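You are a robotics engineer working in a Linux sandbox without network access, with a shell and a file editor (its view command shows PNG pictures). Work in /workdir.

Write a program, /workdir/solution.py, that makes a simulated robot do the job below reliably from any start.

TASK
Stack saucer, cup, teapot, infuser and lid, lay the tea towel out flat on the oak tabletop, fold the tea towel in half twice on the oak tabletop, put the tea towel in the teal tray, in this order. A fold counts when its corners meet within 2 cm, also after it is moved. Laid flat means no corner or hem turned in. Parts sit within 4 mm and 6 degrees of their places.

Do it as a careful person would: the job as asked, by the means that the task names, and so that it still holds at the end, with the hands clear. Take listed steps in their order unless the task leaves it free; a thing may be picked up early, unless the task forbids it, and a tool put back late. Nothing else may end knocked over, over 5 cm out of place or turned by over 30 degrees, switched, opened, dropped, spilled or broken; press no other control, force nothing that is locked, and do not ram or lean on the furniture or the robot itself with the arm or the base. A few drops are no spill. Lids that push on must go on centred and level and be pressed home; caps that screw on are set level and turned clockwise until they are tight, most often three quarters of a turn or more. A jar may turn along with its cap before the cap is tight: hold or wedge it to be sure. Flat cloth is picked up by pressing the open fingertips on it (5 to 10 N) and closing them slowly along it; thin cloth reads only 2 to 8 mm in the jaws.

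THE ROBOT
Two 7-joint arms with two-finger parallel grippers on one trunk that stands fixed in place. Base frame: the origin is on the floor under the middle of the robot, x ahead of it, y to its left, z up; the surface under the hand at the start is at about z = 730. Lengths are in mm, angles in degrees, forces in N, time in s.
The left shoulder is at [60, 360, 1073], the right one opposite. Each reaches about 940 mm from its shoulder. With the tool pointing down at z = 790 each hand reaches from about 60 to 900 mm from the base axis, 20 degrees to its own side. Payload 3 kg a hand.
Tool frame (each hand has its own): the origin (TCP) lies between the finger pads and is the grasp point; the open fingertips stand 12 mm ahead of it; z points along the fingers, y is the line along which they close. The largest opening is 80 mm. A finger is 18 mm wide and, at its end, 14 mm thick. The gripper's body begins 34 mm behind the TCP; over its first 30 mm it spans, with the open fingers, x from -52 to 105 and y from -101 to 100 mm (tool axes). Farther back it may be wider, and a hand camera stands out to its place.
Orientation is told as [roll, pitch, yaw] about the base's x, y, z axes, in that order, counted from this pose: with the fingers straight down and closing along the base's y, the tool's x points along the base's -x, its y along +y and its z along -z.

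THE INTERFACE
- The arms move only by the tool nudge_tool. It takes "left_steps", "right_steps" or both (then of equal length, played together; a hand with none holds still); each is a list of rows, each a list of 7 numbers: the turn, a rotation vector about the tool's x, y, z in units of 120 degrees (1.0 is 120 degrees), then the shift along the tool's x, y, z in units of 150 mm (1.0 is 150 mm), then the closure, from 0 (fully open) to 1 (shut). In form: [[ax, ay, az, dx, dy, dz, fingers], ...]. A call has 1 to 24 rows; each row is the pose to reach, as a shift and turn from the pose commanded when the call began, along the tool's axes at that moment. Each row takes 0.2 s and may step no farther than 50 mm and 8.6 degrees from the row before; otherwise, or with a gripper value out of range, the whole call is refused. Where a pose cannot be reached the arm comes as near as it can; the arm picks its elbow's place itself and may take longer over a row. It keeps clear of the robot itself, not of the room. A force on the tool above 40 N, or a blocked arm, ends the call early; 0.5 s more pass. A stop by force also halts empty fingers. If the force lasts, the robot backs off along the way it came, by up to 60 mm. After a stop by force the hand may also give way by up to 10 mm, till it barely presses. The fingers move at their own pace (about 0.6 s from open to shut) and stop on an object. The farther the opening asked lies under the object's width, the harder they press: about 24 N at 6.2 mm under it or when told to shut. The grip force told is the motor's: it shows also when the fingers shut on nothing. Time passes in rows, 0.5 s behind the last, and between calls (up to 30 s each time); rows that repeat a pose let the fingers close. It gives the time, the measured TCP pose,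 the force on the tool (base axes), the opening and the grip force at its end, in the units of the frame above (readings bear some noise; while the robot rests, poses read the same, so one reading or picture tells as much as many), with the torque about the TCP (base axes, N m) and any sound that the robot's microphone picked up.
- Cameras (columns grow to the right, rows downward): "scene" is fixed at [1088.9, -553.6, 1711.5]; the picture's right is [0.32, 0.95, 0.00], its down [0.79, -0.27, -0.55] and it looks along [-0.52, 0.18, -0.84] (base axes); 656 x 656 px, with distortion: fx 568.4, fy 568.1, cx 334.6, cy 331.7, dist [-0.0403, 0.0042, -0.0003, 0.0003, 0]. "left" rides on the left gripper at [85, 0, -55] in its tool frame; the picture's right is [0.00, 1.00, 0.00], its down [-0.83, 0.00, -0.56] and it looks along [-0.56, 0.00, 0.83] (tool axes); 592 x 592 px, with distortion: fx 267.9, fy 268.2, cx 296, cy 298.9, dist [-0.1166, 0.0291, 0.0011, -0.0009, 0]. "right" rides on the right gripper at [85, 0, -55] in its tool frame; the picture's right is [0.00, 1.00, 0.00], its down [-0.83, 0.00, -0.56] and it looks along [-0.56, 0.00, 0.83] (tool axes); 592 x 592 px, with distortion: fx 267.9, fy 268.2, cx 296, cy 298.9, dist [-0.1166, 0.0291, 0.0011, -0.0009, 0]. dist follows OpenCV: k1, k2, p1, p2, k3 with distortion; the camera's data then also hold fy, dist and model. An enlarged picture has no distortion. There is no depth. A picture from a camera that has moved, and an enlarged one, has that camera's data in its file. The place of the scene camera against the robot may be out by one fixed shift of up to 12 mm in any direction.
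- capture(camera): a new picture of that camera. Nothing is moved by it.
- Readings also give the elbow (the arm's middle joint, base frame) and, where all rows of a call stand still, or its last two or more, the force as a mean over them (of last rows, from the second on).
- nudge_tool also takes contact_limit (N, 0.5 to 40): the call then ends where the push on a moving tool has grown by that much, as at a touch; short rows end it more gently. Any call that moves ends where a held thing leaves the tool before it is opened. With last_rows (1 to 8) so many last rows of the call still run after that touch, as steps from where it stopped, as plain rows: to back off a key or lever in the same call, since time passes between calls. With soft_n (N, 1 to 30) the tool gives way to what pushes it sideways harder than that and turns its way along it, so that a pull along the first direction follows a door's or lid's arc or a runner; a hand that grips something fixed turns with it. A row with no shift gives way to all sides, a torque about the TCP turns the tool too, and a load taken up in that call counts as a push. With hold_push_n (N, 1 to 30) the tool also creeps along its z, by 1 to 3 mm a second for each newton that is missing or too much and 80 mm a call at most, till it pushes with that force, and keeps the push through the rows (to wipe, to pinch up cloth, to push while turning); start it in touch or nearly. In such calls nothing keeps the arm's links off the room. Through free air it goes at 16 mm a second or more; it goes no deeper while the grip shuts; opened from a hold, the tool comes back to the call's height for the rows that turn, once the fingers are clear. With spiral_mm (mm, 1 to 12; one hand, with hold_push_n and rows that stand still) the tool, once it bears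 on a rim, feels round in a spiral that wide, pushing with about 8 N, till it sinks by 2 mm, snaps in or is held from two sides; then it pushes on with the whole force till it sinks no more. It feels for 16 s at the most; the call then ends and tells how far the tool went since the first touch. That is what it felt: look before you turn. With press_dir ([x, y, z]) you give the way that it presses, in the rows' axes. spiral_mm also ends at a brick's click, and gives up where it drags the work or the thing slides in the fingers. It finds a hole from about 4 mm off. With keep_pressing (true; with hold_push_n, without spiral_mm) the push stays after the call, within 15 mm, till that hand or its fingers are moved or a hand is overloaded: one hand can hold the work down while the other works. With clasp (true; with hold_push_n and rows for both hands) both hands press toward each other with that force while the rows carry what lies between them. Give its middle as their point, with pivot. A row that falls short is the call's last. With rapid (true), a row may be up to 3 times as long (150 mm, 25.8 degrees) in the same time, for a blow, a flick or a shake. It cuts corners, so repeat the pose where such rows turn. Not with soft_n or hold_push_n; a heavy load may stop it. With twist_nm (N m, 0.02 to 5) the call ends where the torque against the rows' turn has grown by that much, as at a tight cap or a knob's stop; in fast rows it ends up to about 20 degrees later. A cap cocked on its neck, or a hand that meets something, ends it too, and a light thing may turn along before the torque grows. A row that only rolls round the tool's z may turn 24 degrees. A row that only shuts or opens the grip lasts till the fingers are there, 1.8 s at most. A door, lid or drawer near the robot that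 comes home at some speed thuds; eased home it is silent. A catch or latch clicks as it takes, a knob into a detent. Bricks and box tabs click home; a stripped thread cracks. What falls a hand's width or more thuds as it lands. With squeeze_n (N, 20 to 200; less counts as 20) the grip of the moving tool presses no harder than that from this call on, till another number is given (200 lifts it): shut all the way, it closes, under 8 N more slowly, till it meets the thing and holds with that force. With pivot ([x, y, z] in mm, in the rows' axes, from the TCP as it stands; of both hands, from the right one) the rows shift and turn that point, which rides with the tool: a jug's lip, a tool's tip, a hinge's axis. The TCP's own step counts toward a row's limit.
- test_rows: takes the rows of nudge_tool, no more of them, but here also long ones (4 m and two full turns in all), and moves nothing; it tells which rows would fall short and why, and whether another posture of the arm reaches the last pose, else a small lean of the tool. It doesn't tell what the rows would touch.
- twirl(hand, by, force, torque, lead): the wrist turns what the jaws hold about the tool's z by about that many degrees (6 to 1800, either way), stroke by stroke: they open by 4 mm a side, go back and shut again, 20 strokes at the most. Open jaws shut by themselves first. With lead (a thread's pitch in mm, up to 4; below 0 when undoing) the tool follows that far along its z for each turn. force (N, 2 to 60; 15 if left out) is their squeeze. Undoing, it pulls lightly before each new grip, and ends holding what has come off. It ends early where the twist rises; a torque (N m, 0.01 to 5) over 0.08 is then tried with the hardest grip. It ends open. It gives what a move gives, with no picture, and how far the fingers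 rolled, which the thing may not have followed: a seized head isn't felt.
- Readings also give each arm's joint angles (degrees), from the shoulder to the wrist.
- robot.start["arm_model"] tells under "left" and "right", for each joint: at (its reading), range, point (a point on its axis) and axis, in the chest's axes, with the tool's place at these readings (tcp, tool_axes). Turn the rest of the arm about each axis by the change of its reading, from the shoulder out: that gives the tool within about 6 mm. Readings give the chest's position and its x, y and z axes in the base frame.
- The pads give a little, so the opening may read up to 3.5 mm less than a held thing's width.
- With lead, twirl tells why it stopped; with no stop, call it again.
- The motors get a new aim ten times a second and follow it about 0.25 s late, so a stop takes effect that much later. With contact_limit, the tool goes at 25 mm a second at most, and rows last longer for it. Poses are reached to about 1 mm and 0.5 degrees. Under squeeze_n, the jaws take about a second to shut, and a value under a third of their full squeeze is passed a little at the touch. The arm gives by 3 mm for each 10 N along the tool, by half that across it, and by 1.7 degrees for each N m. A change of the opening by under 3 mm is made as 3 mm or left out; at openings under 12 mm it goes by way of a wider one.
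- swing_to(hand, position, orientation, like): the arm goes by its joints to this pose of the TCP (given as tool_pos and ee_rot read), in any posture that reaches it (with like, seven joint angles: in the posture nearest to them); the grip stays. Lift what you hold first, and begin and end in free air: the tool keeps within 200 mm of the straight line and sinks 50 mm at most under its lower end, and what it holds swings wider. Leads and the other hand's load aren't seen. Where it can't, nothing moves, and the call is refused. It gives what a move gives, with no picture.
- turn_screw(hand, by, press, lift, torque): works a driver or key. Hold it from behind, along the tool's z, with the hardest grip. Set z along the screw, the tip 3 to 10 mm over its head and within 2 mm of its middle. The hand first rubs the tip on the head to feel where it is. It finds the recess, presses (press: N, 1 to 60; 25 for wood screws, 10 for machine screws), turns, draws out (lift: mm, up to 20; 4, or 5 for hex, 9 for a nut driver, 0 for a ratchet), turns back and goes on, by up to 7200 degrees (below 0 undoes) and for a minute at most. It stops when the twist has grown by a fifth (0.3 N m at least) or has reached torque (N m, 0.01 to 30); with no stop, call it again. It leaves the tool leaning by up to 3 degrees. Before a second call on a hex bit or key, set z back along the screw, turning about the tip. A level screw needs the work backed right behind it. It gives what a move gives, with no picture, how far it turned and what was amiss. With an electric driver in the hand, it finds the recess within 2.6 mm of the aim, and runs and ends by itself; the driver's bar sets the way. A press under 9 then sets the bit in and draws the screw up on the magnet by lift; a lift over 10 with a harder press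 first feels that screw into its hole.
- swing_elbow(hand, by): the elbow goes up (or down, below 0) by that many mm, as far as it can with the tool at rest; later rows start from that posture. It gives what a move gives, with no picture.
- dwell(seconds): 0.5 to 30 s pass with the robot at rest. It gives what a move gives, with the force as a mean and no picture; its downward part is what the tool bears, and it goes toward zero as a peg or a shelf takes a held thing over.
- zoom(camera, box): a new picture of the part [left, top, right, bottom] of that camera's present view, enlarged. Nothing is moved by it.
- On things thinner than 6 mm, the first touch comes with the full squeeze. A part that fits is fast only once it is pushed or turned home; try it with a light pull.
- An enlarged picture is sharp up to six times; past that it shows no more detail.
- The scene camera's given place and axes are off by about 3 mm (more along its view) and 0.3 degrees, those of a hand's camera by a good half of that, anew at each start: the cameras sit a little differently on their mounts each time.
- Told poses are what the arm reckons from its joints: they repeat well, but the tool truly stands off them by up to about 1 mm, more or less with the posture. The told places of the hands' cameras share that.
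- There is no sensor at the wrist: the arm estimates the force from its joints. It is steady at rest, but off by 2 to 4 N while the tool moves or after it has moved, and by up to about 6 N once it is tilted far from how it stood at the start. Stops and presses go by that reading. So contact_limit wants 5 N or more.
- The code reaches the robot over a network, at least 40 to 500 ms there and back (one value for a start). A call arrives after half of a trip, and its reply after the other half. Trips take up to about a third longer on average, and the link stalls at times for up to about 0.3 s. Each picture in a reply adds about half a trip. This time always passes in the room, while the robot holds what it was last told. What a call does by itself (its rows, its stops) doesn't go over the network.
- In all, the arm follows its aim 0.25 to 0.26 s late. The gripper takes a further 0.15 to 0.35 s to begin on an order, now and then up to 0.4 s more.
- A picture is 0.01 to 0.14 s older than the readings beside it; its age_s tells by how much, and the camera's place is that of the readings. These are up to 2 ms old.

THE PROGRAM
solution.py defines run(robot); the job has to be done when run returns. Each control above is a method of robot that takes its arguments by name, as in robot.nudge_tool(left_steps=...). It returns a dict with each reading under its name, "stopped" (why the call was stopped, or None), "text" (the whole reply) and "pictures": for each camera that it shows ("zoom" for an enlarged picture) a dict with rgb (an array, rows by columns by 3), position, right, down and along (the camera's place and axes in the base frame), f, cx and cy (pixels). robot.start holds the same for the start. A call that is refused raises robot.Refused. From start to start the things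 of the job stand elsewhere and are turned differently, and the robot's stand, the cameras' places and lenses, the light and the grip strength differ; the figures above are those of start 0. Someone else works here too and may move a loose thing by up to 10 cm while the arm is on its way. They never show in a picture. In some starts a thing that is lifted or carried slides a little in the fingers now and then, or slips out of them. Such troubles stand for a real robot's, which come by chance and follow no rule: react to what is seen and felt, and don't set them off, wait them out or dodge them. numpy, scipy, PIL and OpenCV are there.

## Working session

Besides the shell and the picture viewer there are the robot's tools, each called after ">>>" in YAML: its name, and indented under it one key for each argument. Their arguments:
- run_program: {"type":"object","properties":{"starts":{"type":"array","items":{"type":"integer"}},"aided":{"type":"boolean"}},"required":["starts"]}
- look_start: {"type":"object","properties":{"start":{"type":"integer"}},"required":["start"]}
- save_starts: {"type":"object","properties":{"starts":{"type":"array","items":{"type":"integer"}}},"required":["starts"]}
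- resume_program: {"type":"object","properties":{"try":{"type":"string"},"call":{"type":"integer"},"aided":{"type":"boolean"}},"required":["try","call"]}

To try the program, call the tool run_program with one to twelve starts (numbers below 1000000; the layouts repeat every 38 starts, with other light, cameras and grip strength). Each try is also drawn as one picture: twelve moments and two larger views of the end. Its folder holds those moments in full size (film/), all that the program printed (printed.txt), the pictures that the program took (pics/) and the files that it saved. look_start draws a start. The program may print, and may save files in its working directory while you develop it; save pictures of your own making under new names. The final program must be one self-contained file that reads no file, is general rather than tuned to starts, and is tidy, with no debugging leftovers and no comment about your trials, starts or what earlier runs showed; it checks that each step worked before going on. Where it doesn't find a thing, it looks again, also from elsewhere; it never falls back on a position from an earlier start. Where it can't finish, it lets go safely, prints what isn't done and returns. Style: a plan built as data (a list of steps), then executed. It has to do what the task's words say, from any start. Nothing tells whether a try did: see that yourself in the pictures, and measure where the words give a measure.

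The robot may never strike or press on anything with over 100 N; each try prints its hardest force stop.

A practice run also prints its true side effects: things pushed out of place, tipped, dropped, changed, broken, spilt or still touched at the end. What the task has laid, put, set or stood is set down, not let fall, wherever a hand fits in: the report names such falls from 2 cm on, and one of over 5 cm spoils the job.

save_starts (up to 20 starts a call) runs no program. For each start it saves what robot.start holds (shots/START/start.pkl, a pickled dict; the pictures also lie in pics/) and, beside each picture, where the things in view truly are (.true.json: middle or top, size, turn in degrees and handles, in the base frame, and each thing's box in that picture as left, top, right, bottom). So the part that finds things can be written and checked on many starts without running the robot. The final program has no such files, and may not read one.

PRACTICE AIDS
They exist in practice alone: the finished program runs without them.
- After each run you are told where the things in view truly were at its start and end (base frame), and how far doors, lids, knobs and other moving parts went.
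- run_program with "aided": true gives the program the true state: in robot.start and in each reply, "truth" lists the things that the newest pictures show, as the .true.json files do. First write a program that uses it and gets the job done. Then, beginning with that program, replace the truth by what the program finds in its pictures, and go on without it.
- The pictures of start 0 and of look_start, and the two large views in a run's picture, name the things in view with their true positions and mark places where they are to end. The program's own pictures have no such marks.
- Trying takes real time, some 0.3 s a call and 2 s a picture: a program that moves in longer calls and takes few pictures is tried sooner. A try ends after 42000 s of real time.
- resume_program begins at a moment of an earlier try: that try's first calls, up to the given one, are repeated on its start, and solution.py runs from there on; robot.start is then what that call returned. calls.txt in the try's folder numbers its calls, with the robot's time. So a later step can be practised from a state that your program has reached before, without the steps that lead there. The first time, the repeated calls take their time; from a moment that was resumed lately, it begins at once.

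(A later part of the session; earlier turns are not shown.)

```bash
cd /workdir; ls dev; wc -l dev/{core,sight,tea,job,stack,cloth,towel,fold,main,dbg,poses,hooks,dev_main}.py; cat dev/cloth.py
```

```text
air.py
b.sh
b062
b063
b064
b069
b078
b092
c1.py
cloth.py
cloth_061.py
core.py
crop.py
dbg.py
dev_main.py
e1.py
e10.py
e11.py
e12.py
e13.py
e14.py
e2.py
e20.py
e21.py
e22.py
e23.py
e24.py
e25.py
e26.py
e27.py
e28.py
e29.py
e3.py
e30.py
e31.py
e32.py
e33.py
e34.py
e35.py
e4.py
e40.py
e41.py
e42.py
e43.py
e44.py
e45.py
e46.py
e47.py
e48.py
e49.py
e5.py
e50.py
e51.py
e52.py
e53.py
e54.py
e55.py
e56.py
e57.py
e6.py
e7.py
e8.py
e9.py
ex.py
f1.py
fake.py
fold.py
fold_061.py
hooks.py
ik.py
job.py
k.txt
ld.py
lib0.py
m.sh
m1.py
m2.py
main.py
mock.py
mont.py
p1.py
p10.py
p11.py
p12.py
p13.py
p14.py
p15.py
p2.py
p3.py
p4.py
p5.py
p6.py
p7.py
p8.py
p9.py
plan1.py
plan2.py
plan3.py
poses.py
queue.json
r.py
s.sh
show.py
sight.py
stack.py
summ.py
summ2.py
tea.py
top.py
towel.py
towel_061.py
towel_oldfold.py
tv.py
x.sh
x27.py
x28.py
x29.py
   422 dev/core.py
   128 dev/sight.py
   192 dev/tea.py
   223 dev/job.py
   261 dev/stack.py
   496 dev/cloth.py
   619 dev/towel.py
   283 dev/fold.py
    54 dev/main.py
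    72 dev/dbg.py
    22 dev/poses.py
    29 dev/hooks.py
     6 dev/dev_main.py
  2807 total


# ---------------------------------------------------------------- seeing the towel

TOWEL = np.array([392.0, 270.0])


def yellowness(view):
    red, yellow, _ = np.moveaxis(view.tones, -1, 0)
    return (ramp(yellow - red, 0.28, 0.62) * ramp(red, -0.2, -0.05)).astype(np.float32)


def outer_contour(mask):
    """The columns and rows round a mask's largest patch."""
    return max(cv2.findContours(mask.astype(np.uint8), cv2.RETR_EXTERNAL, cv2.CHAIN_APPROX_NONE)[0], key=len)[:, 0]


@dataclass
class Tip:
    """A pointed place of the outline, with ways to pinch it (a cost, the middle and the tool's yaw).

    free is its distance from the nearest notch, where another flap may begin to cover it.
    """
    point: np.ndarray
    angle: float
    pinches: list
    free: float = np.inf


class Outline:
    """The towel as it shows from above: its area, its middle, and points 2 mm apart round its rim."""
    CELL = 1.5

    def __init__(self, views, table):
        points = table.grid(TABLE_HALF[0] + 45.0, TABLE_HALF[1], self.CELL, 2.0)[:-int(45.0 / self.CELL)]
        cover, count = pooled(views, [yellowness(view) for view in views], points)
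        labels, number = ndimage.label(ndimage.binary_opening(ndimage.gaussian_filter(cover, 0.7) > 0.5))
        sizes = np.bincount(labels.ravel(), minlength=2)[1:] * self.CELL ** 2
        if sizes.max() < 1500.0:
            raise Failed("the towel was not seen")
        mask = ndimage.binary_fill_holes(labels == np.argmax(sizes) + 1)
        self.area, self.middle = mask.sum() * self.CELL ** 2, points[mask].mean(0)
        columns, rows = outer_contour(mask).T
        rim = ndimage.gaussian_filter1d(points[rows, columns], 1.0, axis=0, mode="wrap")
        length = np.cumsum(norm(rim - np.roll(rim, 1, 0)))
        chosen = np.searchsorted(length, np.arange(0.0, length[-1], 2.0))
        self.rim, self.sure = rim[chosen], ndimage.binary_erosion(count > 0, iterations=3, border_value=1)[rows, columns][chosen]
        if np.cross(self.rim, np.roll(self.rim, -1, 0))[:, 2].sum() < 0:
            self.rim, self.sure = self.rim[::-1], self.sure[::-1]
        self.rim += np.cross(unit(np.roll(self.rim, -2, 0) - np.roll(self.rim, 2, 0)), UP) * self.CELL / 2

    def angles(self, reach):
        """The inner angle at each point of the rim, between chords over so many points, and the way that halves it."""
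        ahead, behind = (unit(np.roll(self.rim, way * reach, 0) - self.rim) for way in (-1, 1))
        return (heading(behind) - heading(ahead)) % 360.0, unit(ahead + behind)

    def tips(self):
        rim, count, (angle, halving), (bend, _) = self.rim, len(self.rim), self.angles(18), self.angles(9)
        sharpest = (angle == ndimage.minimum_filter1d(angle, 31, mode="wrap")) & (angle < 140.0)
        notches = rim[(bend == ndimage.maximum_filter1d(bend, 21, mode="wrap")) & (bend > 205.0)]
        tips = []
        for i in np.flatnonzero(sharpest & ndimage.minimum_filter1d(self.sure, 31, mode="wrap")):
            pinches = []
            for way in (1, -1):
                near, middle, far, across = (rim[(i + way * k) % count] for k in (4, 15, 27, -15))
                inward = np.cross(UP, unit(far - near)) * way
                point = middle + inward * min(12.0, norm(across - middle) / 2)
                pinches += [(abs(skew) / 4.0, point, heading(inward) + skew) for skew in (0.0, -20.0, 20.0)]
            pinches += [(cost, rim[i] + halving[i] * 34.0, heading(halving[i]) + skew) for cost, skew in ((12.0, 90.0), (18.0, 0.0))]
            tips.append(Tip(rim[i], angle[i], pinches, norm(notches - rim[i]).min(initial=np.inf)))
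        return tips

    def box(self, angle):
        """The frame and the size of the rectangle that the rim follows, with u nearest to this heading."""
        centre, _, turned = cv2.minAreaRect(self.rim[:, :2].astype(np.float32))
        frame = Frame((*centre, 0.0), angle + wrap(turned - angle, 90.0))
        for _ in range(3):
            local = frame.local(self.rim)[:, :2]
            half, sides, slopes = np.abs(local).max(0), np.zeros((2, 2)), []
            for axis, sign in product((0, 1), (-1, 1)):
                on = (local[:, axis] * sign > half[axis] / 2) & (np.abs(local[:, 1 - axis]) < 0.7 * half[1 - axis])
                along, out = local[on, 1 - axis], local[on, axis]
                if on.sum() < 10:
                    return frame, 2 * half
                sides[axis, (sign + 1) // 2] = np.median(out)
                slopes.append((np.polyfit(along, out, 1)[0] * (1 if axis else -1), half[1 - axis] ** 2))
            slope = np.average(np.array(slopes)[:, 0], weights=np.array(slopes)[:, 1])
            frame = Frame(frame.at(*sides.mean(1)), frame.angle + np.degrees(np.arctan(slope)))
        return frame, sides[:, 1] - sides[:, 0]

    def edges_across(self, frame, u, band=25.0):
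        """Where the rim lies on both sides of a frame's u axis, near this place along it."""
        local = frame.local(self.rim)
        near = local[np.abs(local[:, 0] - u) < band, 1]
        if not (np.any(near < 0) and np.any(near > 0)):
            raise Failed("the towel has lost its shape")
        return np.array([np.median(near[near < 0]), np.median(near[near > 0])])

    def dents(self, frame, size):
        """How far the rim stays from each corner of a rectangle, and its deepest dent anywhere."""
        corners = frame.at(size[0] / 2 * np.array([-1, -1, 1, 1]), size[1] / 2 * np.array([-1, 1, -1, 1]), 2.0)
        return norm(self.rim - corners[:, None]).min(1), -frame.outside(size / 2, self.rim).min()

    def bluntness(self, frame, size):
        """How far the rim stays from the point where its two straight runs would meet, at each corner."""
        local, gaps = frame.local(self.rim)[:, :2], []
        for signs in product((-1, 1), repeat=2):
            inside = size / 2 - local * signs
            runs = [inside[(inside[:, axis] < 25.0) & (np.abs(inside[:, 1 - axis] - 42.0) < 17.0), axis] for axis in (0, 1)]
            gaps.append(norm(inside - [np.median(run) for run in runs]).min() if all(map(len, runs)) else np.inf)
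        return np.array(gaps)


def see_towel(job, closely=False):
    """The outline of the towel on the table. Closely takes two looks from right above it."""
    views = []
    for place in (job.towel, job.table.at(-120.0, -150.0), job.table.at(-120.0, 120.0), job.table.at(100.0, 0.0)):
        if closely and not views:
            hand = job.hover(place, 360.0)
            views.append(job.capture(hand))
            job.turn_half_round(hand)
            views.append(job.capture(hand))
        else:
            views.append(job.look(place, 430.0))
        try:
            outline = Outline(views, job.table)
        except Failed:
            continue
        job.towel = outline.middle
        note('towel', outline)
        if outline.sure.mean() > 0.97 or len(views) > 3:
            return outline
    raise Lost("the towel was not found")


def scene_width(job, frame):
    """How wide the scene camera shows the towel across a frame's u axis, near its centre, where no arm hides it."""
    view, points = job.capture("scene"), frame.grid(30.0, 220.0, 5.0, 2.0)
    cover, seen = view.sample(yellowness(view), points)
    for hand in HANDS:
        offsets = posed_balls(hand, *job.rig.aim[hand]) - points[..., None, :]
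        seen &= np.all(norm(np.cross(offsets, unit(view.origin - points)[..., None, :])) > BALLS + 15.0, -1)
    hidden = ~seen & (np.abs(frame.local(points)[..., 1]) < TOWEL[1] / 2)
    note('hidden', hidden.mean())
    return 5.0 * np.median(np.sum((cover > 0.5) & seen | hidden, 1))


def lower_tips(view, guess):
    """Rays to the lowest places of the hanging towel's outline in a picture, with the outline's angle at each.

    Cloth seen edge-on is pale, so the outline takes in whatever is faintly yellow and joins the plainly yellow part.
    """
    across = np.cross(unit(at_height(guess - view.origin, 0.0)), UP)
    points = guess + np.arange(-200.0, 200.0)[:, None] * across + np.arange(-150.0, 310.0)[:, None, None] * UP
    tones, seen = view.sample(view.tones, points)
    red, yellow, _ = np.moveaxis(tones, -1, 0)
    labels = ndimage.label(seen & (yellow - red > 0.45) & (red > -0.1))[0]
    plain = np.isin(labels, np.flatnonzero(np.bincount(labels.ravel())[1:] > 300) + 1)
    if not plain.any():
        raise Failed("the hanging towel was not seen")
    tint, away = yellow - 0.7 * np.abs(red), ndimage.distance_transform_edt(~plain)
    faint = seen & (away < 55.0) & (tint > np.median(tint[(away > 25.0) & (away < 90.0)]) + 0.1)
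    tips = []
    for mask in (plain, faint | plain):
        labels = ndimage.label(mask, np.ones((3, 3)))[0]
        rim = outer_contour(labels == np.argmax(np.bincount(labels[plain])))
        before, after = (unit(np.roll(rim, way * 14, 0) - rim) for way in (1, -1))
        angle = np.degrees(np.arccos(np.clip(np.sum(before * after, -1), -1.0, 1.0)))
        height = rim[:, 1] + angle / 8.0
        lowest = (height == ndimage.minimum_filter1d(height, 41, mode="wrap")) & (height < height.min() + 70.0)
        tips += [(unit(points[rim[i, 1], rim[i, 0]] - view.origin), angle[i])
                 for i in sorted(np.flatnonzero(lowest), key=height.take)[:3]]
    return tips


def lowest_point(views, guess):
    """The lowest place of the hanging towel on which the views agree, and whether it is plainly a corner."""
    sightings, options = [[(view.origin, *tip) for tip in lower_tips(view, guess)] for view in views], []
    for some in [sightings, *combinations(sightings, 2)]:
        for origins, rays, angles in (zip(*tips) for tips in product(*some)):
            off_ray = [np.eye(3) - np.outer(ray, ray) for ray in rays]
            point = np.linalg.solve(sum(off_ray), sum(x @ origin for x, origin in zip(off_ray, origins)))
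            apart = max(norm(x @ (point - origin)) for x, origin in zip(off_ray, origins))
            doubt = 8.0 * apart if some is sightings else 24.0 * apart + 60.0
            cost = point[2] + doubt + max(angles) / 4.0 + IMPOSSIBLE * (norm(point - guess) > 330.0)
            options.append((cost, point, doubt < 100.0 and max(angles) < 130.0))
    return min(options, key=lambda option: option[0])[1:]


# ---------------------------------------------------------------- handling cloth

@dataclass
class Grip:
    """How to pinch: the push, the fingers' gap when set down and when the pleat stands, and their rise then.

    They close through the gaps in shut only till they bear on the pleat, since a hard squeeze makes layers slide on
    each other. A pleat that reads thinner than least has not taken every layer; one thicker than most has doubled.
    """
    push: float
    gap: float
    narrow: float
    rise: float
    shut: tuple
    least: float = 0.6
    most: float = np.inf


NIP = Grip(9.0, 42.0, 14.0, 2.6, (0.0,))
WIDE_NIP = Grip(9.0, 56.0, 16.0, 2.6, (0.0,))
PLEAT_GAP = 54.0
SCOOP = Grip(9.0, 45.0, 18.0, 2.6, (5.3, 2.0), 3.4, 7.5)
PRESSING_LEANS = (-40.0, -30.0, -20.0, -12.0, -6.0, 0.0, 6.0, 12.0, 20.0, 30.0, 40.0)


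def clear_of_trays(job, points):
    return np.minimum(job.tray.outside(TRAY_HALF, points), job.tea_tray.outside(TEA_TRAY_HALF, points))


def clear_of_china(job, points, radius=0.0):
    """How far points, or level discs round them, are from the tea things with their handles."""
    room = np.inf
    for part, placing in job.placings.items():
        reach = max([part.radius] + [r for r, _ in part.limbs]) / 2 + part.radius / 2
        beside = norm((points - placing.foot)[..., :2]) - reach - radius
        room = np.minimum(room, np.maximum(beside, points[..., 2] - placing.foot[2] - part.height))
    return room


def arm_room(job, hand, p, axes):
    """How far a whole arm stays above the trays and off the tea things."""
    undersides = posed_balls(hand, p, axes) - UP * BALLS[:, None]
    return min(clear_of_china(job, undersides, BALLS).min(), undersides[:, 2].min() - TABLE_Z - TRAY_RIM)


def forearm_cost(job, balls):
    """A cost that grows as the wrist or the forearm nears the tea things. The balls leave some 12 mm to spare."""
    room = clear_of_china(job, balls - UP * BALLS[:, None], BALLS)[..., 3:].min(-1)
    return lacking(room, 10.0, 3.0) + (room < -12.0) * IMPOSSIBLE


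def asides(stage, tilt):
    """How two hands that are close lean their tools toward each other, which keeps the arms apart.

    Hands that stand back to back, with their cameras outward, need little of that. A tilt turns both tools about the
    line from the left hand to the right one, as far as the table leaves room.
    """
    if len(stage) == 1:
        return dict.fromkeys(stage, 0.0)
    line = at_height(stage["right"][0] - stage["left"][0], 0.0)
    inward = {"left": unit(line), "right": -unit(line)}
    backs = sum(ramp(np.sum(bearing(stage[hand][1]) * inward[hand], -1), 0.8, 0.95) for hand in HANDS)
    lean = 0.36 * ramp(304.0 - 62.0 * backs - norm(line), 0.0, 55.0)
    most = 14.0 + np.degrees(np.arcsin(np.clip((stage["left"][0][..., 2] - TABLE_Z - 16.0) / 107.0, 0.0, 1.0)))
    slope = np.tan(np.radians(np.clip(tilt, -most, most)))
    return {hand: inward[hand] * (lean * np.hypot(slope, 1.0))[..., None] + np.cross(UP, unit(line)) * slope[..., None] for hand in HANDS}


def poses_of(stage, tilt=0.0):
    return {hand: (stage[hand][0], leant_for_reach(hand, *stage[hand], aside)) for hand, aside in asides(stage, tilt).items()}


def stage_of(poses):
    return {hand: (p, yaw_of(axes)) for hand, (p, axes) in poses.items()}


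def headroom(job, p, pointing, yaw):
    """How far the lower corners of the gripper's body stay above the table and off the trays."""
    camera, across = tool_sides(pointing, yaw)
    corners = np.array([p - 34.0 * pointing + x * camera + y * across for x, y, z in HAND_BODY if z == -34.0])
    heights = corners[..., 2] - TABLE_Z
    return np.min([np.maximum(frame.outside(half, corners), heights - top) for frame, half, top in (
        (job.table, TABLE_HALF, 0.0), (job.tray, TRAY_HALF, TRAY_RIM + 6.0), (job.tea_tray, TEA_TRAY_HALF, TEA_TRAY_RIM + 6.0))], (0, 1))


def stage_cost(job, stage, upright=30.0, tilt=0.0):
    """The cost of hands at places, given as {hand: (positions, yaws)} for any number of candidates at once."""
    cost, arms = 0.0, []
    for hand, aside in asides(stage, tilt).items():
        p, yaw = stage[hand]
        pointing, reached = pointing_for_reach(hand, p, aside)
        arms.append(arm_balls(hand, p, pointing, yaw))
        cost = cost + upright * (1.0 - np.sum(pointing * unit(aside - UP), -1)) + ~reached * IMPOSSIBLE
        cost = cost + lacking(160.0 - np.abs(wrist_roll(hand, p, yaw)), 25.0, 4.0) + column_cost(arms[-1])
        room = clear_of_china(job, arms[-1][..., :6, :] - UP * 35.0, 45.0).min(-1)
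        cost = cost + lacking(room, 35.0, 4.0) + lacking(room, 20.0, 1.0) + np.minimum(forearm_cost(job, arms[-1]), 300.0)
        cost = cost + lacking(headroom(job, p, pointing, yaw), 11.0, 0.3) + lacking(wrist_bend(hand, arms[-1]), -4.0, 2.5)
        for frame, half, rim in ((job.tray, TRAY_HALF, TRAY_RIM), (job.tea_tray, TEA_TRAY_HALF, TEA_TRAY_RIM)):
            cost = cost + lacking(np.maximum(frame.outside(half, p), p[..., 2] - TABLE_Z - rim + 28.0), 55.0, 1.5)
        cost = cost + lacking(p[..., 0], 230.0) + lacking(-job.table.local(p)[..., 0], 125.0 - TABLE_HALF[0], 2.0)
    return cost + crowding(*arms, *(SHOULDER[other(hand)][None] for hand in stage if len(stage) == 1))


def candidate(index, shape, stage):
    """One candidate's stage out of a stage of many."""
    return {hand: (np.broadcast_to(p, (*shape, 3))[index], np.broadcast_to(yaw, shape)[index])
            for hand, (p, yaw) in stage.items()}


def legs_through(job, stages, tilt=0.0):
    """Legs through stages, with the tools leant for reach. Two hands turn round each other without parting.

    A tilt sets in on the way from the first stage to the second.
    """
    now, legs = stage_of(job.rig.aim), []
    for count, stage in enumerate(stages):
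        rolls = {hand: [wrist_roll(hand, *now[hand]), wrist_roll(hand, *stage[hand])] for hand in stage}
        parts = max(max(abs(rolls[hand][1] - rolls[hand][0]) / 60.0, norm(p - now[hand][0]) / 170.0)
                    for hand, (p, _) in stage.items())
        for share in np.linspace(0.0, 1.0, int(parts) + 2)[1:]:
            places = {hand: now[hand][0] + (p - now[hand][0]) * share for hand, (p, _) in stage.items()}
            if len(stage) == 2:
                spans = [at_height(x["left"][0] - x["right"][0], 0.0) for x in (now, stage)]
                angle = heading(spans[0]) + wrap(heading(spans[1]) - heading(spans[0])) * share
                half = bearing(angle) * np.interp(share, (0, 1), norm(spans)) / 2
                middle = (places["left"] + places["right"]) / 2
                places = {hand: at_height(middle + half * side, places[hand][2]) for hand, side in zip(HANDS, (1, -1))}
            legs.append(poses_of({hand: (p, np.interp(share, (0, 1), rolls[hand]) - wrist_roll(hand, p, 0.0))
                                  for hand, p in places.items()}, tilt * ramp(count + share, 1.0, 2.0)))
        now.update(stage)
    return legs


def choose(job, what, costs, legs_of):
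    """The index of the cheapest candidate whose legs clear everything and pass a dry run, or nearly do."""
    order, posts, best = np.argsort(costs, axis=None), job.posts(), (IMPOSSIBLE, None)
    job.rig.raise_elbows(*HANDS)
    for flat in order[RANKS[RANKS < len(order)]]:
        index = np.unravel_index(flat, costs.shape)
        if costs[index] < best[0]:
            legs = legs_of(index)
            rows = job.rig.samples(legs, 60.0, 30.0)[1:]
            room = min((job.clearance(p, axes, 20.0, posts) for row in rows for p, axes, _ in row.values()), default=np.inf)
            short = job.rig.shortfall(legs) if room > 8.0 else np.inf
            note('choose', what[:22], costs[index], room, short, [(hand[0], job.table.local(p).astype(int), int(wrap(yaw_of(y) - job.table.angle))) for hand, (p, y) in legs[-1].items()] if short < 45 else '')
            if short < 45.0 and costs[index] + 2.0 * short < best[0]:
                best = (costs[index] + 2.0 * short, index)
    if best[1] is None:
        raise Stuck("no way was found to " + what)
    return best[1]


def convey(job, stages, step=40.0, tilt=0.0):
    """Takes the cloth through stages and checks that the hands still have it."""
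    arrived = job.rig.play(legs_through(job, stages, tilt), step=step, persist=4, slack=28.0)
    note('convey', 'towel')
    if not all(job.holds(hand) for stage in stages for hand in stage):
        raise Failed("the towel slipped out of the fingers")
    if not arrived:
        raise Stuck("the hands did not get through with the towel")


def raised(job, hands, h):
    """The stage in which the hands have risen, if need be, to a height above the table."""
    return {hand: (at_height(p, max(p[2], TABLE_Z + h)), yaw) for hand, (p, yaw) in stage_of(job.rig.aim).items() if hand in hands}


def pressing_cost(job, hand, p, axes, gap, posts):
    """A cost for how badly a hand could press on the table in a pose. No tray's rim may be near or between the fingers."""
    cost = job.pose_cost(hand, p, axes, gap, posts) + chatter_cost(hand, p, axes[:, 2])
    if cost >= IMPOSSIBLE:
        return cost
    balls, across = posed_balls(hand, p, axes), p + np.linspace(-1.0, 1.0, 11)[:, None] * axes[:, 1] * (gap / 2 + 14.0)
    cost += (np.abs(clear_of_trays(job, across)).min() < 18.0) * IMPOSSIBLE
    return cost + lacking(wrist_bend(hand, balls), 3.0, 2.5) + forearm_cost(job, balls)


def press_poses(job, hand, ways, gap):
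    """Costs and poses for setting both fingertips on the cloth, from ways to do so: a cost, the middle and the yaw."""
    posts, options = job.posts(), []
    for (extra, point, yaw), half_turn, lean in product(ways, (0.0, 180.0), PRESSING_LEANS):
        axes = tool_axes(yaw + half_turn, lean)
        p = at_height(point, TABLE_Z + 2.0 - TIP * axes[2, 2] + 9.0 * abs(axes[2, 0]))
        cost = extra + pressing_cost(job, hand, p, axes, gap, posts) + abs(lean) + lacking(30.0, abs(lean), 2.0)
        if cost < IMPOSSIBLE:
            options.append((cost + job.turn_cost(hand, p, axes) / 4, {hand: (p, axes)}))
    return options


def press_pairs(job, ways, gap):
    """The same for both hands at once, from each hand's ways."""
    options = [press_poses(job, hand, ways[hand], gap) for hand in HANDS]
    if not all(options):
        return []
    left, right = (np.array([posed_balls(hand, *poses[hand]) for _, poses in some]) for hand, some in zip(HANDS, options))
    crowds = crowding(left[:, None], right) / 2
    return [(a[0] + b[0] + crowd, {**a[1], **b[1]})
            for (a, b), crowd in zip(product(*options), crowds.ravel()) if crowd < IMPOSSIBLE / 2]


def reachable(job, options, gap):
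    """The poses of the cheapest option (cost, {hand: pose}) that a dry run finds a way to, and up from."""
    options = sorted((option for option in options if option[0] < IMPOSSIBLE), key=lambda option: option[0])
    for rank in RANKS[RANKS < len(options)]:
        poses = options[rank][1]
        job.park(*(hand for hand in HANDS if hand not in poses or rank > 2 or job.rig.twisted(hand)))
        lifted = poses_of({hand: (p + UP * 140.0, yaw_of(axes)) for hand, (p, axes) in poses.items()})
        if job.rig.can(job.legs_to(above(poses, gap)) + [poses, lifted]):
            note('reach', rank, options[rank][0], [(hand[0], job.table.local(p)[:2], yaw_of(axes) - job.table.angle, np.degrees(np.arccos(-axes[2, 2] * 0.999999))) for hand, (p, axes) in poses.items()])
            return poses
    raise Stuck("the hands do not get to the towel")


def above(poses, gap):
    return {hand: (p + UP * 60.0, axes, gap) for hand, (p, axes) in poses.items()}


def touch_down(job, poses, gap):
    """Brings the open fingertips to just above the cloth at poses ({hand: (position, axes)})."""
    job.outline = None
    job.go(above(poses, gap))
    job.rig.play([{hand: (p + UP * h,) for hand, (p, _) in poses.items()} for h in (16.0, 9.0, 5.0)], step=24.0)


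def bear(job, hands, force, narrow=None):
    """Presses the fingertips on the cloth under them and may slowly change their gap."""
    rig = job.rig
    downs, gap = {hand: -rig.aim[hand][1][2] for hand in hands}, max(rig.gap[hand] for hand in hands)
    alike = np.ptp(list(downs.values()), axis=0).max() < 0.2
    for some in [list(hands)] if alike else [[hand] for hand in hands]:
        down = [float(x) for x in unit(sum(downs[hand] for hand in some))]
        for rest in (6, 2, 2):
            legs = [dict(dict.fromkeys(some, ()), rows=rest)]
            if narrow:
                legs.append(dict(dict.fromkeys(some, (None, None, narrow)), rows=int(abs(gap - narrow) / 4.0)))
            rig.play(legs, persist=2, hold_push_n=force, press_dir=down)
            if "passed its limit" not in (rig.reading["stopped"] or ""):
                break
            rig.gap.update({hand: rig.width(hand) for hand in some})


def press(job, poses, gap, force, narrow=None):
    touch_down(job, poses, gap)
    bear(job, poses, force, narrow)


def gather(job, hands, grip):
    """Gathers pleats under the fingertips, takes the pressure off and closes on them. Tells whether every hand has one."""
    rig = job.rig
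    job.cornered -= set(hands)
    bear(job, hands, grip.push, grip.narrow)
    note('gathered', 'towel')
    rig.settle(*hands)
    risen = {hand: (rig.aim[hand][0] + UP * grip.rise,) for hand in hands}
    give = {hand: 0.4 * np.clip(rig.force(hand)[2], 0.0, grip.push) for hand in hands}
    rig.play([dict({hand: (risen[hand][0] + UP * give[hand],) for hand in hands}, rows=2)])
    rig.settle(*hands)
    for gap in grip.shut:
        closing = dict(dict.fromkeys(hands, (None, None, gap)), rows=3 if gap == grip.shut[0] else 1)
        rig.play([risen, closing, dict.fromkeys(hands, ())], persist=2)
        note('pinch', gap, [(rig.width(hand), rig.reading[hand + '_finger_force']) for hand in hands], 'towel')
        if all(rig.reading[hand + "_finger_force"] > 3.0 for hand in hands):
            break
    return all(grip.least < rig.width(hand) < grip.most for hand in hands)


def pinch(job, poses, grip):
    touch_down(job, poses, grip.gap)
    return gather(job, poses, grip)


def pleat(job, poses):
    """Shuts the fingertips while they still press on the cloth, so that no layer springs back. Gives the widths read."""
    press(job, poses, PLEAT_GAP, 9.0, 0.01)
    job.rig.gap.update(dict.fromkeys(poses, 0.0))
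    job.rig.settle(*poses)
    note('pleat', [(job.rig.width(hand), job.rig.reading[hand + '_finger_force']) for hand in poses], 'towel')
    return np.array([job.rig.width(hand) for hand in poses])


def unpleat(job, hands):
    """Smooths pleats out by opening the fingertips while they press on the cloth."""
    job.rig.play([dict.fromkeys(hands, (None, None, 12.0))])
    bear(job, hands, 9.0, OPEN)
    release(job, hands, OPEN)


def release(job, hands, gap=50.0, onward=()):
    """Opens the hands and lifts them away, after going onward through any stages, which tips the pleat over."""
    rig = job.rig
    if not hands:
        return
    job.cornered -= set(hands)
    rig.play([dict.fromkeys(hands, (None, None, gap))])
    legs = legs_through(job, onward) or [{hand: (rig.aim[hand][0] + UP * 8.0,) for hand in hands}]
    rig.play(legs + [{hand: (pose[0] + UP * 80.0,) for hand, pose in legs[-1].items()}], step=30.0, persist=2)


def stretch(job, longest):
    """Parts the hands slowly until the cloth between them is taut. Gives how far apart they then are."""
    rig = job.rig
    span = rig.aim["left"][0] - rig.aim["right"][0]
    outward = unit(span) * max(longest - norm(span), 6.0) / 2
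    stage = {hand: (rig.aim[hand][0] + outward * side, yaw_of(rig.aim[hand][1])) for hand, side in zip(HANDS, (1, -1))}
    rig.play([poses_of(stage)], step=10.0, contact_limit=6.0)
    note('stretch', norm(rig.pose("left")[0] - rig.pose("right")[0]), 'towel')
    return norm(rig.pose("left")[0] - rig.pose("right")[0])
```

```bash
cd /workdir; cat dev/fold.py; cat dev/main.py; cat dev/hooks.py; cat dev/dev_main.py
```

```text
# ---------------------------------------------------------------- folding

INSET = 21.0
RIDGE = 64.0
TWO_LAYERS = (3.5, 9.0)
SCOOP_IN = 10.5
INTO_TRAY = ((135.0, 122.0), (85.0, 125.0), (18.0, 100.0), (-43.0, 55.0), (-39.0, 28.0))
PACKET = TOWEL / 2
HEADINGS = np.arange(-180.0, 180.0, 15.0)


def fold_path(low, brush):
    """The crease's way down, as distances from its end and heights. The hems first brush the table, then trail."""
    return ((low + brush + 30.0, low + 30.0), (low + brush + 10.0, low + 7.0), (low + 10.0, low - 12.0),
            (0.45 * low, 0.6 * low), (0.0, 27.0), (-45.0, 35.0))


def pinch_single(job, poses):
    """Pinches both ends of a line on one layer of cloth."""
    if pleat(job, poses).min() < 0.6:
        unpleat(job, HANDS)
        raise Failed("the towel's middle line was not gripped")


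def pinch_double(job, poses):
    """Pinches a line on two layers: first its creased end, which is lifted so that both rise in a ridge to the open end.

    A pleat there that has not taken both layers, or has doubled, is smoothed out and made again.
    """
    rig = job.rig
    second, first = sorted(HANDS, key=lambda hand: poses[hand][0] @ bearing(job.crease))
    pleat(job, {first: poses[first]})
    (p, axes), line = rig.aim[first], at_height(poses[second][0] - poses[first][0], 0.0)
    top = p + UP * RIDGE + unit(line) * (norm(line) - np.sqrt(norm(line) ** 2 - RIDGE ** 2) - 2.0)
    leant = poses_of({first: (top, yaw_of(axes)), second: stage_of(poses)[second]})[first][1]
    axes = max(axes, leant, key=lambda x: arm_gap(posed_balls(first, top, x), posed_balls(second, *poses[second])))
    rig.move(first, (top, axes), step=20.0, persist=2); miss(job, 'ridge')
    for inward in (0.0, 5.0, -3.0):
        p, axes = poses[second]
        if TWO_LAYERS[0] < pleat(job, {second: (p - unit(line) * inward, axes)})[0] < TWO_LAYERS[1]:
            jaw(job, second); return
        miss(job, 'thin'); jaw(job, second)
        unpleat(job, [second]); miss(job, 'smoothed')
    raise Failed("the towel's middle line was not gripped")


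@dataclass
class Fold:
    """How a fold is made: the pinching and how far in from each end, the way down, and the size that it gives.

    The half that comes to lie below takes the longer way round the bend at the table. Tools that are tilted toward
    the trailing cloth add a bend the other way, which evens that out.
    """
    pinching: object
    insets: tuple
    path: tuple
    size: np.ndarray
    tilt: float


FIRST_FOLD = Fold(pinch_single, (INSET, INSET), fold_path(185.0, 55.0), TOWEL / (2, 1) + 4.0, 35.0)
SECOND_FOLD = Fold(pinch_double, (INSET + 2.0, INSET - 2.0), fold_path(119.0, 85.0), PACKET[::-1] + 4.0, 35.0)


def off_free_table(job, points, margin):
    """A cost for cloth that lies at these points, near a tray or the table's edge."""
    room = np.minimum(clear_of_trays(job, points), -job.table.outside(TABLE_HALF, points))
    return lacking(room, margin, 3.0) + lacking(job.tray.outside(TRAY_HALF, points), 2.0 * margin, 5.0)


def piece_cost(job, middles, angles, size):
    """The same for whole rectangles of this size, with their first side along the headings."""
    return np.max([off_free_table(job, middles + bearing(angles) * u * size[0] + bearing(angles + 90.0) * v * size[1], 16.0)
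                   for u, v in product((-0.5, 0.0, 0.5), repeat=2)], 0)


def creasing_cost(job, middles, angles, length):
    """How badly the hands, back to back, could pinch the ends of lines of this length."""
    costs = []
    for line in (angles, angles + 180.0):
        half, places = bearing(line) * (length / 2 - INSET), at_height(middles, TABLE_Z + 22.0)
        stage = {"left": (places - half, line), "right": (places + half, line + 180.0)}
        costs.append(stage_cost(job, stage, 300.0) + sum(chatter_cost(hand, p - half * side / 3) for side, (hand, (p, _)) in zip((1, -1), stage.items())))
    return np.minimum(*costs)


def move_towel(job, frame, goal):
    """Slides the towel by its middle from one frame to another, by at most a quarter turn at a time, and looks at it there."""
    turned = wrap(goal.angle - frame.angle)
    if abs(turned) > 100.0:
        halfway = Frame(goal.centre, frame.angle + turned / 2)
        move_towel(job, frame, halfway)
        return move_towel(job, job.outline.box(halfway.angle)[0], goal)
    slide(job, [(0.0, frame.centre, frame.angle + yaw) for yaw in (0.0, 90.0)], goal.centre - frame.centre, turned)
    job.towel, job.crease = goal.centre, goal.angle
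    job.outline = see_towel(job, closely=True); miss(job, 'slid')


def check_fold(job, wanted):
    """Checks that the towel's outline is the rectangle that a fold of this size gives."""
    frame, size = job.outline.box(job.crease)
    corners, deepest = job.outline.dents(frame, size)
    note('fold', job.table.local(job.towel), job.table.local(frame.centre), frame.angle - job.table.angle, size, corners, deepest, job.outline.area / wanted.prod(), np.ptp(job.outline.edges_across(frame, 30.0 - size[0] / 2, 15.0)), 'towel'); miss(job, 'fold'); study(job)
    if np.any(np.abs(size - wanted) > (10.0, 15.0)) or max(corners.max(), deepest) > 12.5:
        raise Failed("the towel's edges do not meet")


def line_options(job, ends):
    """Costs and poses for pinching both ends of a line, at best square to it and with the hands back to back."""
    angle, options = heading(ends[1] - ends[0]), []
    ways = [[(0.3 * skew ** 2, end, angle + skew) for skew in (0.0, -9.0, 9.0, -18.0, 18.0)] for end in ends]
    for order in (ways, ways[::-1]):
        for cost, poses in press_pairs(job, dict(zip(HANDS, order)), PLEAT_GAP):
            facing = sum(np.dot(axes[:, 0], np.mean(ends, 0) - p) > 0.0 for p, axes in poses.values())
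            options.append((cost + 15.0 * facing, poses))
    return options


def bring_within_reach(job, reluctance):
    """Slides the towel to where both hands can pinch its middle line, if that is so much easier than where it lies."""
    frame, size = job.outline.box(job.crease)
    middles, angles = job.table.grid(220.0, 140.0, 20.0)[:, :, None], frame.angle + np.arange(-90.0, 91.0, 15.0)
    moving = reluctance + piece_cost(job, middles, angles, size) + norm(middles - frame.centre) / 10.0 + np.abs(angles - frame.angle) / 5.0
    order = np.argsort(moving + creasing_cost(job, middles, angles, size[0]), axis=None)[RANKS[:11]]
    places = [(0.0, frame)] + [(moving[i, j, k], Frame(middles[i, j, 0], angles[k])) for i, j, k in zip(*np.unravel_index(order, moving.shape))]
    options = []
    for cost, there in places:
        if not options or cost < options[0][0] + 60.0:
            pinches = line_options(job, there.at(np.array([-1.0, 1.0]) * (size[0] / 2 - INSET), 0.0))
            options += [(cost + min(more for more, _ in pinches), there, pinches)] if pinches else []
    for cost, there, pinches in sorted(options, key=lambda option: option[0]):
        with suppress(Stuck):
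            reachable(job, sorted(pinches, key=lambda option: option[0])[:3], PLEAT_GAP)
            break
    else:
        raise Failed("no place was found to fold the towel")
    note('within', cost, job.table.local(there.centre), there.angle - job.table.angle, there is frame)
    if there is not frame:
        move_towel(job, frame, there)


def plan_fold(job, way, outlook, tilt):
    """Chooses how the hands, as they stand, lay the fold down; outlook gives the costs of what follows."""
    aim, path = job.rig.aim, way.path
    line = aim["right"][0] - aim["left"][0]
    span = norm(line)
    grid = np.meshgrid(np.arange(-260.0, 201.0, 20.0), np.arange(-160.0, 141.0, 20.0), HEADINGS, (1.0, -1.0))
    u, v, angle, side = (x.ravel() for x in grid)
    grips = [yaw_of(aim[hand][1]) - heading(line) for hand in HANDS]
    lays = Lays(*job.table.at(u, v).T[:2], job.table.angle + angle, side, *grips)
    turned = np.abs(wrap(lays.angle - heading(line)))
    costs = turned / 6.0 + norm(lays.at(0.0, path[0][0]) - at_height(aim["left"][0] + line / 2, TABLE_Z)) / 25.0
    costs += piece_cost(job, lays.at(0.0, (path[1][0] - 10.0) / 2), lays.angle, (span + 2 * INSET, path[1][0] + 10.0))
    best = np.flatnonzero((costs < 100.0) & (turned < 125.0))
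    lays = lays[best]
    stages = lays.stages(span, path)
    costs = costs[best] + sum(stage_cost(job, stages[i], upright, tilt * lays.side)
                              for i, upright in ((0, 50.0), (2, 400.0), (3, 100.0), (4, 150.0), (5, 10.0))) / 2
    for hand in HANDS:
        roll = wrist_roll(hand, *stages[0][hand]) - wrist_roll(hand, aim[hand][0], yaw_of(aim[hand][1]))
        costs += IMPOSSIBLE * (np.abs(roll) > 170.0)
    costs += outlook(lays.at(0.0, way.size[0] / 2 - 20.0), lays.onward())
    lift = raised(job, HANDS, path[0][1] + 5.0)
    return lays[choose(job, "lay the fold down", costs,
                       lambda index: legs_through(job, [lift] + lays[index].stages(span, path), tilt * lays[index].side))]


def lay_fold(job, poses, lay, tilt, way):
    """Lifts the line that was pinched at these poses, till both halves hang together, and lays them down."""
    lift = {hand: (at_height(p, TABLE_Z + way.path[0][1] + 5.0), yaw) for hand, (p, yaw) in stage_of(poses).items()}
    *stages, tipping = lay.stages(norm(lift["left"][0] - lift["right"][0]), way.path)
    convey(job, [lift] + stages, 28.0, tilt * lay.side); miss(job, 'down', lay.onward())
    release(job, HANDS, 24.0, [tipping])


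def fold(job, way, outlook):
    """Folds the towel on the middle line that runs along job.crease, and checks the outline that this gives."""
    frame, size = job.outline.box(job.crease)
    places = (size[0] / 2 - np.array(way.insets)) * (-1.0, 1.0)
    ends = [frame.at(u, job.outline.edges_across(frame, u * 0.8).mean()) for u in places]
    note('ends', [job.table.local(e) for e in ends], 'towel')
    poses = reachable(job, line_options(job, ends), PLEAT_GAP)
    job.go(above(poses, PLEAT_GAP))
    for tilt in (way.tilt, 24.0, 10.0):
        with suppress(Stuck):
            lay = plan_fold(job, way, outlook, tilt)
            break
    else:
        raise Stuck("no way was found to lay the fold down")
    note('tilt', tilt)
    way.pinching(job, poses)
    miss(job, 'pinched', heading(poses["right"][0] - poses["left"][0]) - 90.0 * lay.side)
    job.crease = float(lay.onward())
    lay_fold(job, poses, lay, tilt, way)
    job.towel = lay.at(0.0, way.size[0] / 2 - 20.0)
    job.outline = see_towel(job, closely=True)
    check_fold(job, way.size)


def fold_across(job):
    """Folds the flat towel so that its short edges meet, at best with its far end on top, since that may curl up."""
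    def outlook(middles, creases):
        return np.minimum(creasing_cost(job, middles, creases, PACKET[0]), 80.0) + 10.0 * bearing(creases) @ job.table.u + 10.0

    job.crease = job.table.angle + 90.0
    bring_within_reach(job, 160.0)
    fold(job, FIRST_FOLD, outlook)


def tray_frame(job):
    """The teal tray's frame, with v pointing to the free part of the table."""
    return Frame(job.tray.centre, job.table.angle + wrap(job.tray.angle - job.table.angle, 180.0))


def tray_hand(job):
    return min(HANDS, key=lambda hand: norm(job.tray.centre - SHOULDER[hand]))


def boarding_cost(job, middles, creases):
    """How badly packets lie for being taken by the crease and drawn into the tray."""
    tray, grips = tray_frame(job), middles + bearing(creases) * (PACKET[1] / 2 - SCOOP_IN)
    along, back, _ = np.moveaxis(tray.local(grips), -1, 0)
    cost = np.minimum(np.abs(wrap(creases - tray.angle + 90.0)) / 2.0, 25.0) + np.hypot(along, back - 170.0) / 15.0
    return cost + lacking(back, 162.0, 3.0) + np.minimum(chatter_cost(tray_hand(job), grips), 90.0) / 3


def fold_again(job):
    """Folds the towel at right angles to its first crease."""
    bring_within_reach(job, 60.0)
    fold(job, SECOND_FOLD, partial(boarding_cost, job))


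def board_tray(job, tray):
    """Takes the packet by its last crease and draws it over the rim into the tray. Tells whether it was gripped."""
    hand, (frame, size) = tray_hand(job), job.outline.box(job.crease)
    places = tray.at(np.arange(-100.0, 101.0, 20.0), 235.0)
    costs = boarding_cost(job, places, tray.angle - 90.0)
    note('boarding', boarding_cost(job, frame.centre, frame.angle), costs.min(), tray.local(frame.centre), wrap(frame.angle - tray.angle + 90.0))
    if boarding_cost(job, frame.centre, frame.angle) > costs.min() + 16.0:
        move_towel(job, frame, Frame(places[np.argmin(costs)], tray.angle - 90.0))
        frame, size = job.outline.box(job.crease)
    grip = frame.at(size[0] / 2 - SCOOP_IN, 0.0)
    along, back, _ = tray.local(grip)
    path = [tray.at(along, max(back - 60.0, 160.0), 120.0)] + [tray.at(0.0, v, h) for v, h in INTO_TRAY]

    def stages_of(poses):
        p, yaw = stage_of(poses)[hand]
        return [{hand: (p + UP * 25.0, yaw)}] + [{hand: (q, yaw + tray.angle - 90.0 - frame.angle)} for q in path]

    options = press_poses(job, hand, [(0.0, grip, frame.angle + 90.0)], SCOOP.gap)
    poses = reachable(job, [(cost + sum(stage_cost(job, x) for x in stages_of(poses)[1:5]), poses) for cost, poses in options], SCOOP.gap)
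    gripped = pinch(job, poses, SCOOP)
    miss(job, 'scoop')
    if gripped:
        convey(job, stages_of(poses), step=20.0); miss(job, 'in')
        job.towel = tray.centre
    release(job, [hand], 26.0)
    return gripped


def put_away(job):
    """Puts the packet in the tray and checks that it lies there as it was folded.

    A crease that gives no grip on all four layers has a loose outer loop, so the corners of that packet do not meet.
    """
    see_tray(job)
    tray = tray_frame(job)
    for _ in range(2):
        if board_tray(job, tray):
            break
        job.outline = see_towel(job, closely=True)
        check_fold(job, SECOND_FOLD.size)
    else:
        raise Failed("the packet was not gripped")
    job.outline = see_towel(job, closely=True)
    frame, size = job.outline.box(tray.angle - 90.0)
    note('tray', tray.local(job.outline.rim).min(0)[:2], tray.local(job.outline.rim).max(0)[:2], size, *job.outline.dents(frame, size), 'towel'); miss(job, 'tray'); study(job)
    if tray.outside(TRAY_HALF, job.outline.rim).max() > 3.0:
        raise Failed("the towel does not lie inside the tray")
    job.crease = tray.angle - 90.0
    check_fold(job, SECOND_FOLD.size)


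# ---------------------------------------------------------------- the plan

@dataclass
class Step:
    """What is to be done, by which action, how often it may be tried, and how many steps to go back if it fails."""
    what: str
    action: object
    tries: int
    back: int = 0


PLAN = [
    Step("find the table and the things on it", survey, 2),
    Step("stand the cup on the saucer", partial(stack, part=CUP, base=SAUCER), 4),
    Step("stand the teapot on the cup", partial(stack, part=TEAPOT, base=CUP), 4),
    Step("put the infuser in the teapot", partial(stack, part=INFUSER, base=TEAPOT), 4),
    Step("put the lid on the infuser", partial(stack, part=LID, base=INFUSER), 4),
    Step("find where the teal tray leaves room", see_tray, 1),
    Step("lay the tea towel out flat", lay_flat, 16),
    Step("fold the tea towel in half", fold_across, 5, back=1),
    Step("fold the tea towel in half again", fold_again, 4, back=2),
    Step("put the tea towel in the teal tray", put_away, 3, back=3),
]


def leave(job):
    """Sets down whatever the hands still hold and takes them clear."""
    for action in (set_down_cloth, lambda job: job.park("left"), lambda job: job.park("right")):
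        try:
            action(job)
        except (Failed, job.rig.robot.Refused) as failure:
            print("While leaving:", failure)


def run(robot):
    job, index, tries = Job(robot), 0, [0] * len(PLAN)
    begin(job)
    while index < len(PLAN) and tries[index] < PLAN[index].tries and go_on(job, PLAN[index]):
        step = PLAN[index]
        tries[index] += 1
        try:
            step.action(job)
            index = again(job, index + 1, tries)
        except Exception as failure:
            note('FAILED', step.what, failure, job.rig.reading['time_s']); crash(failure)
            job.failures.append(failure)
            if isinstance(failure, Lost):
                break
            index -= step.back
    leave(job)
    for step in PLAN[index:]:
        print("Not done:", step.what)

WALL = time.time()
CAP = [46, 58]
CYCLE = [0]
LOOP = True
def begin(job): JOB.append(job); vary()
def go_on(job, step):
    note('STEP', step.what, job.rig.reading['time_s'], int(time.time() - WALL))
    return time.time() - WALL < CAP[step.action is not lay_flat] * 60
def study(job): pass
def jaw(job, hand):
    if 'Mock' not in str(type(job.rig.robot)):
        p, axes = job.rig.pose(hand); job.rig.zoom(hand, p + axes[:, 2] * 4.0 + axes[:, 0] * 10.0, 34.0); note('JAW', NCALL[0])
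def crash(failure):
    if not isinstance(failure, Failed):
        import traceback; log(traceback.format_exc())
SHALLOW = Grip(9.0, 50.0, 18.0, 3.1, (3.1,))
def pinch_shallow(job, poses):
    if not pinch(job, poses, SHALLOW): raise Failed('thin')
def vary():
    global FIRST_FOLD
    b = (START + CYCLE[0]) % 3 == 0
    FIRST_FOLD = replace(FIRST_FOLD, pinching=pinch_shallow if b else pinch_single, path=fold_path(194.0 if b else 185.0, 55.0))
    note('VARIANT', 'PS'[b])
def again(job, index, tries):
    if index == len(PLAN) and LOOP and START >= 0:
        note('DONE', job.rig.reading['time_s']); CYCLE[0] += 1; vary(); tries[:] = [0] * len(PLAN)
        return 6
    return index

_run = run
def run(robot):
    try: _run(robot)
    except Exception:
        import traceback; log(traceback.format_exc())
```

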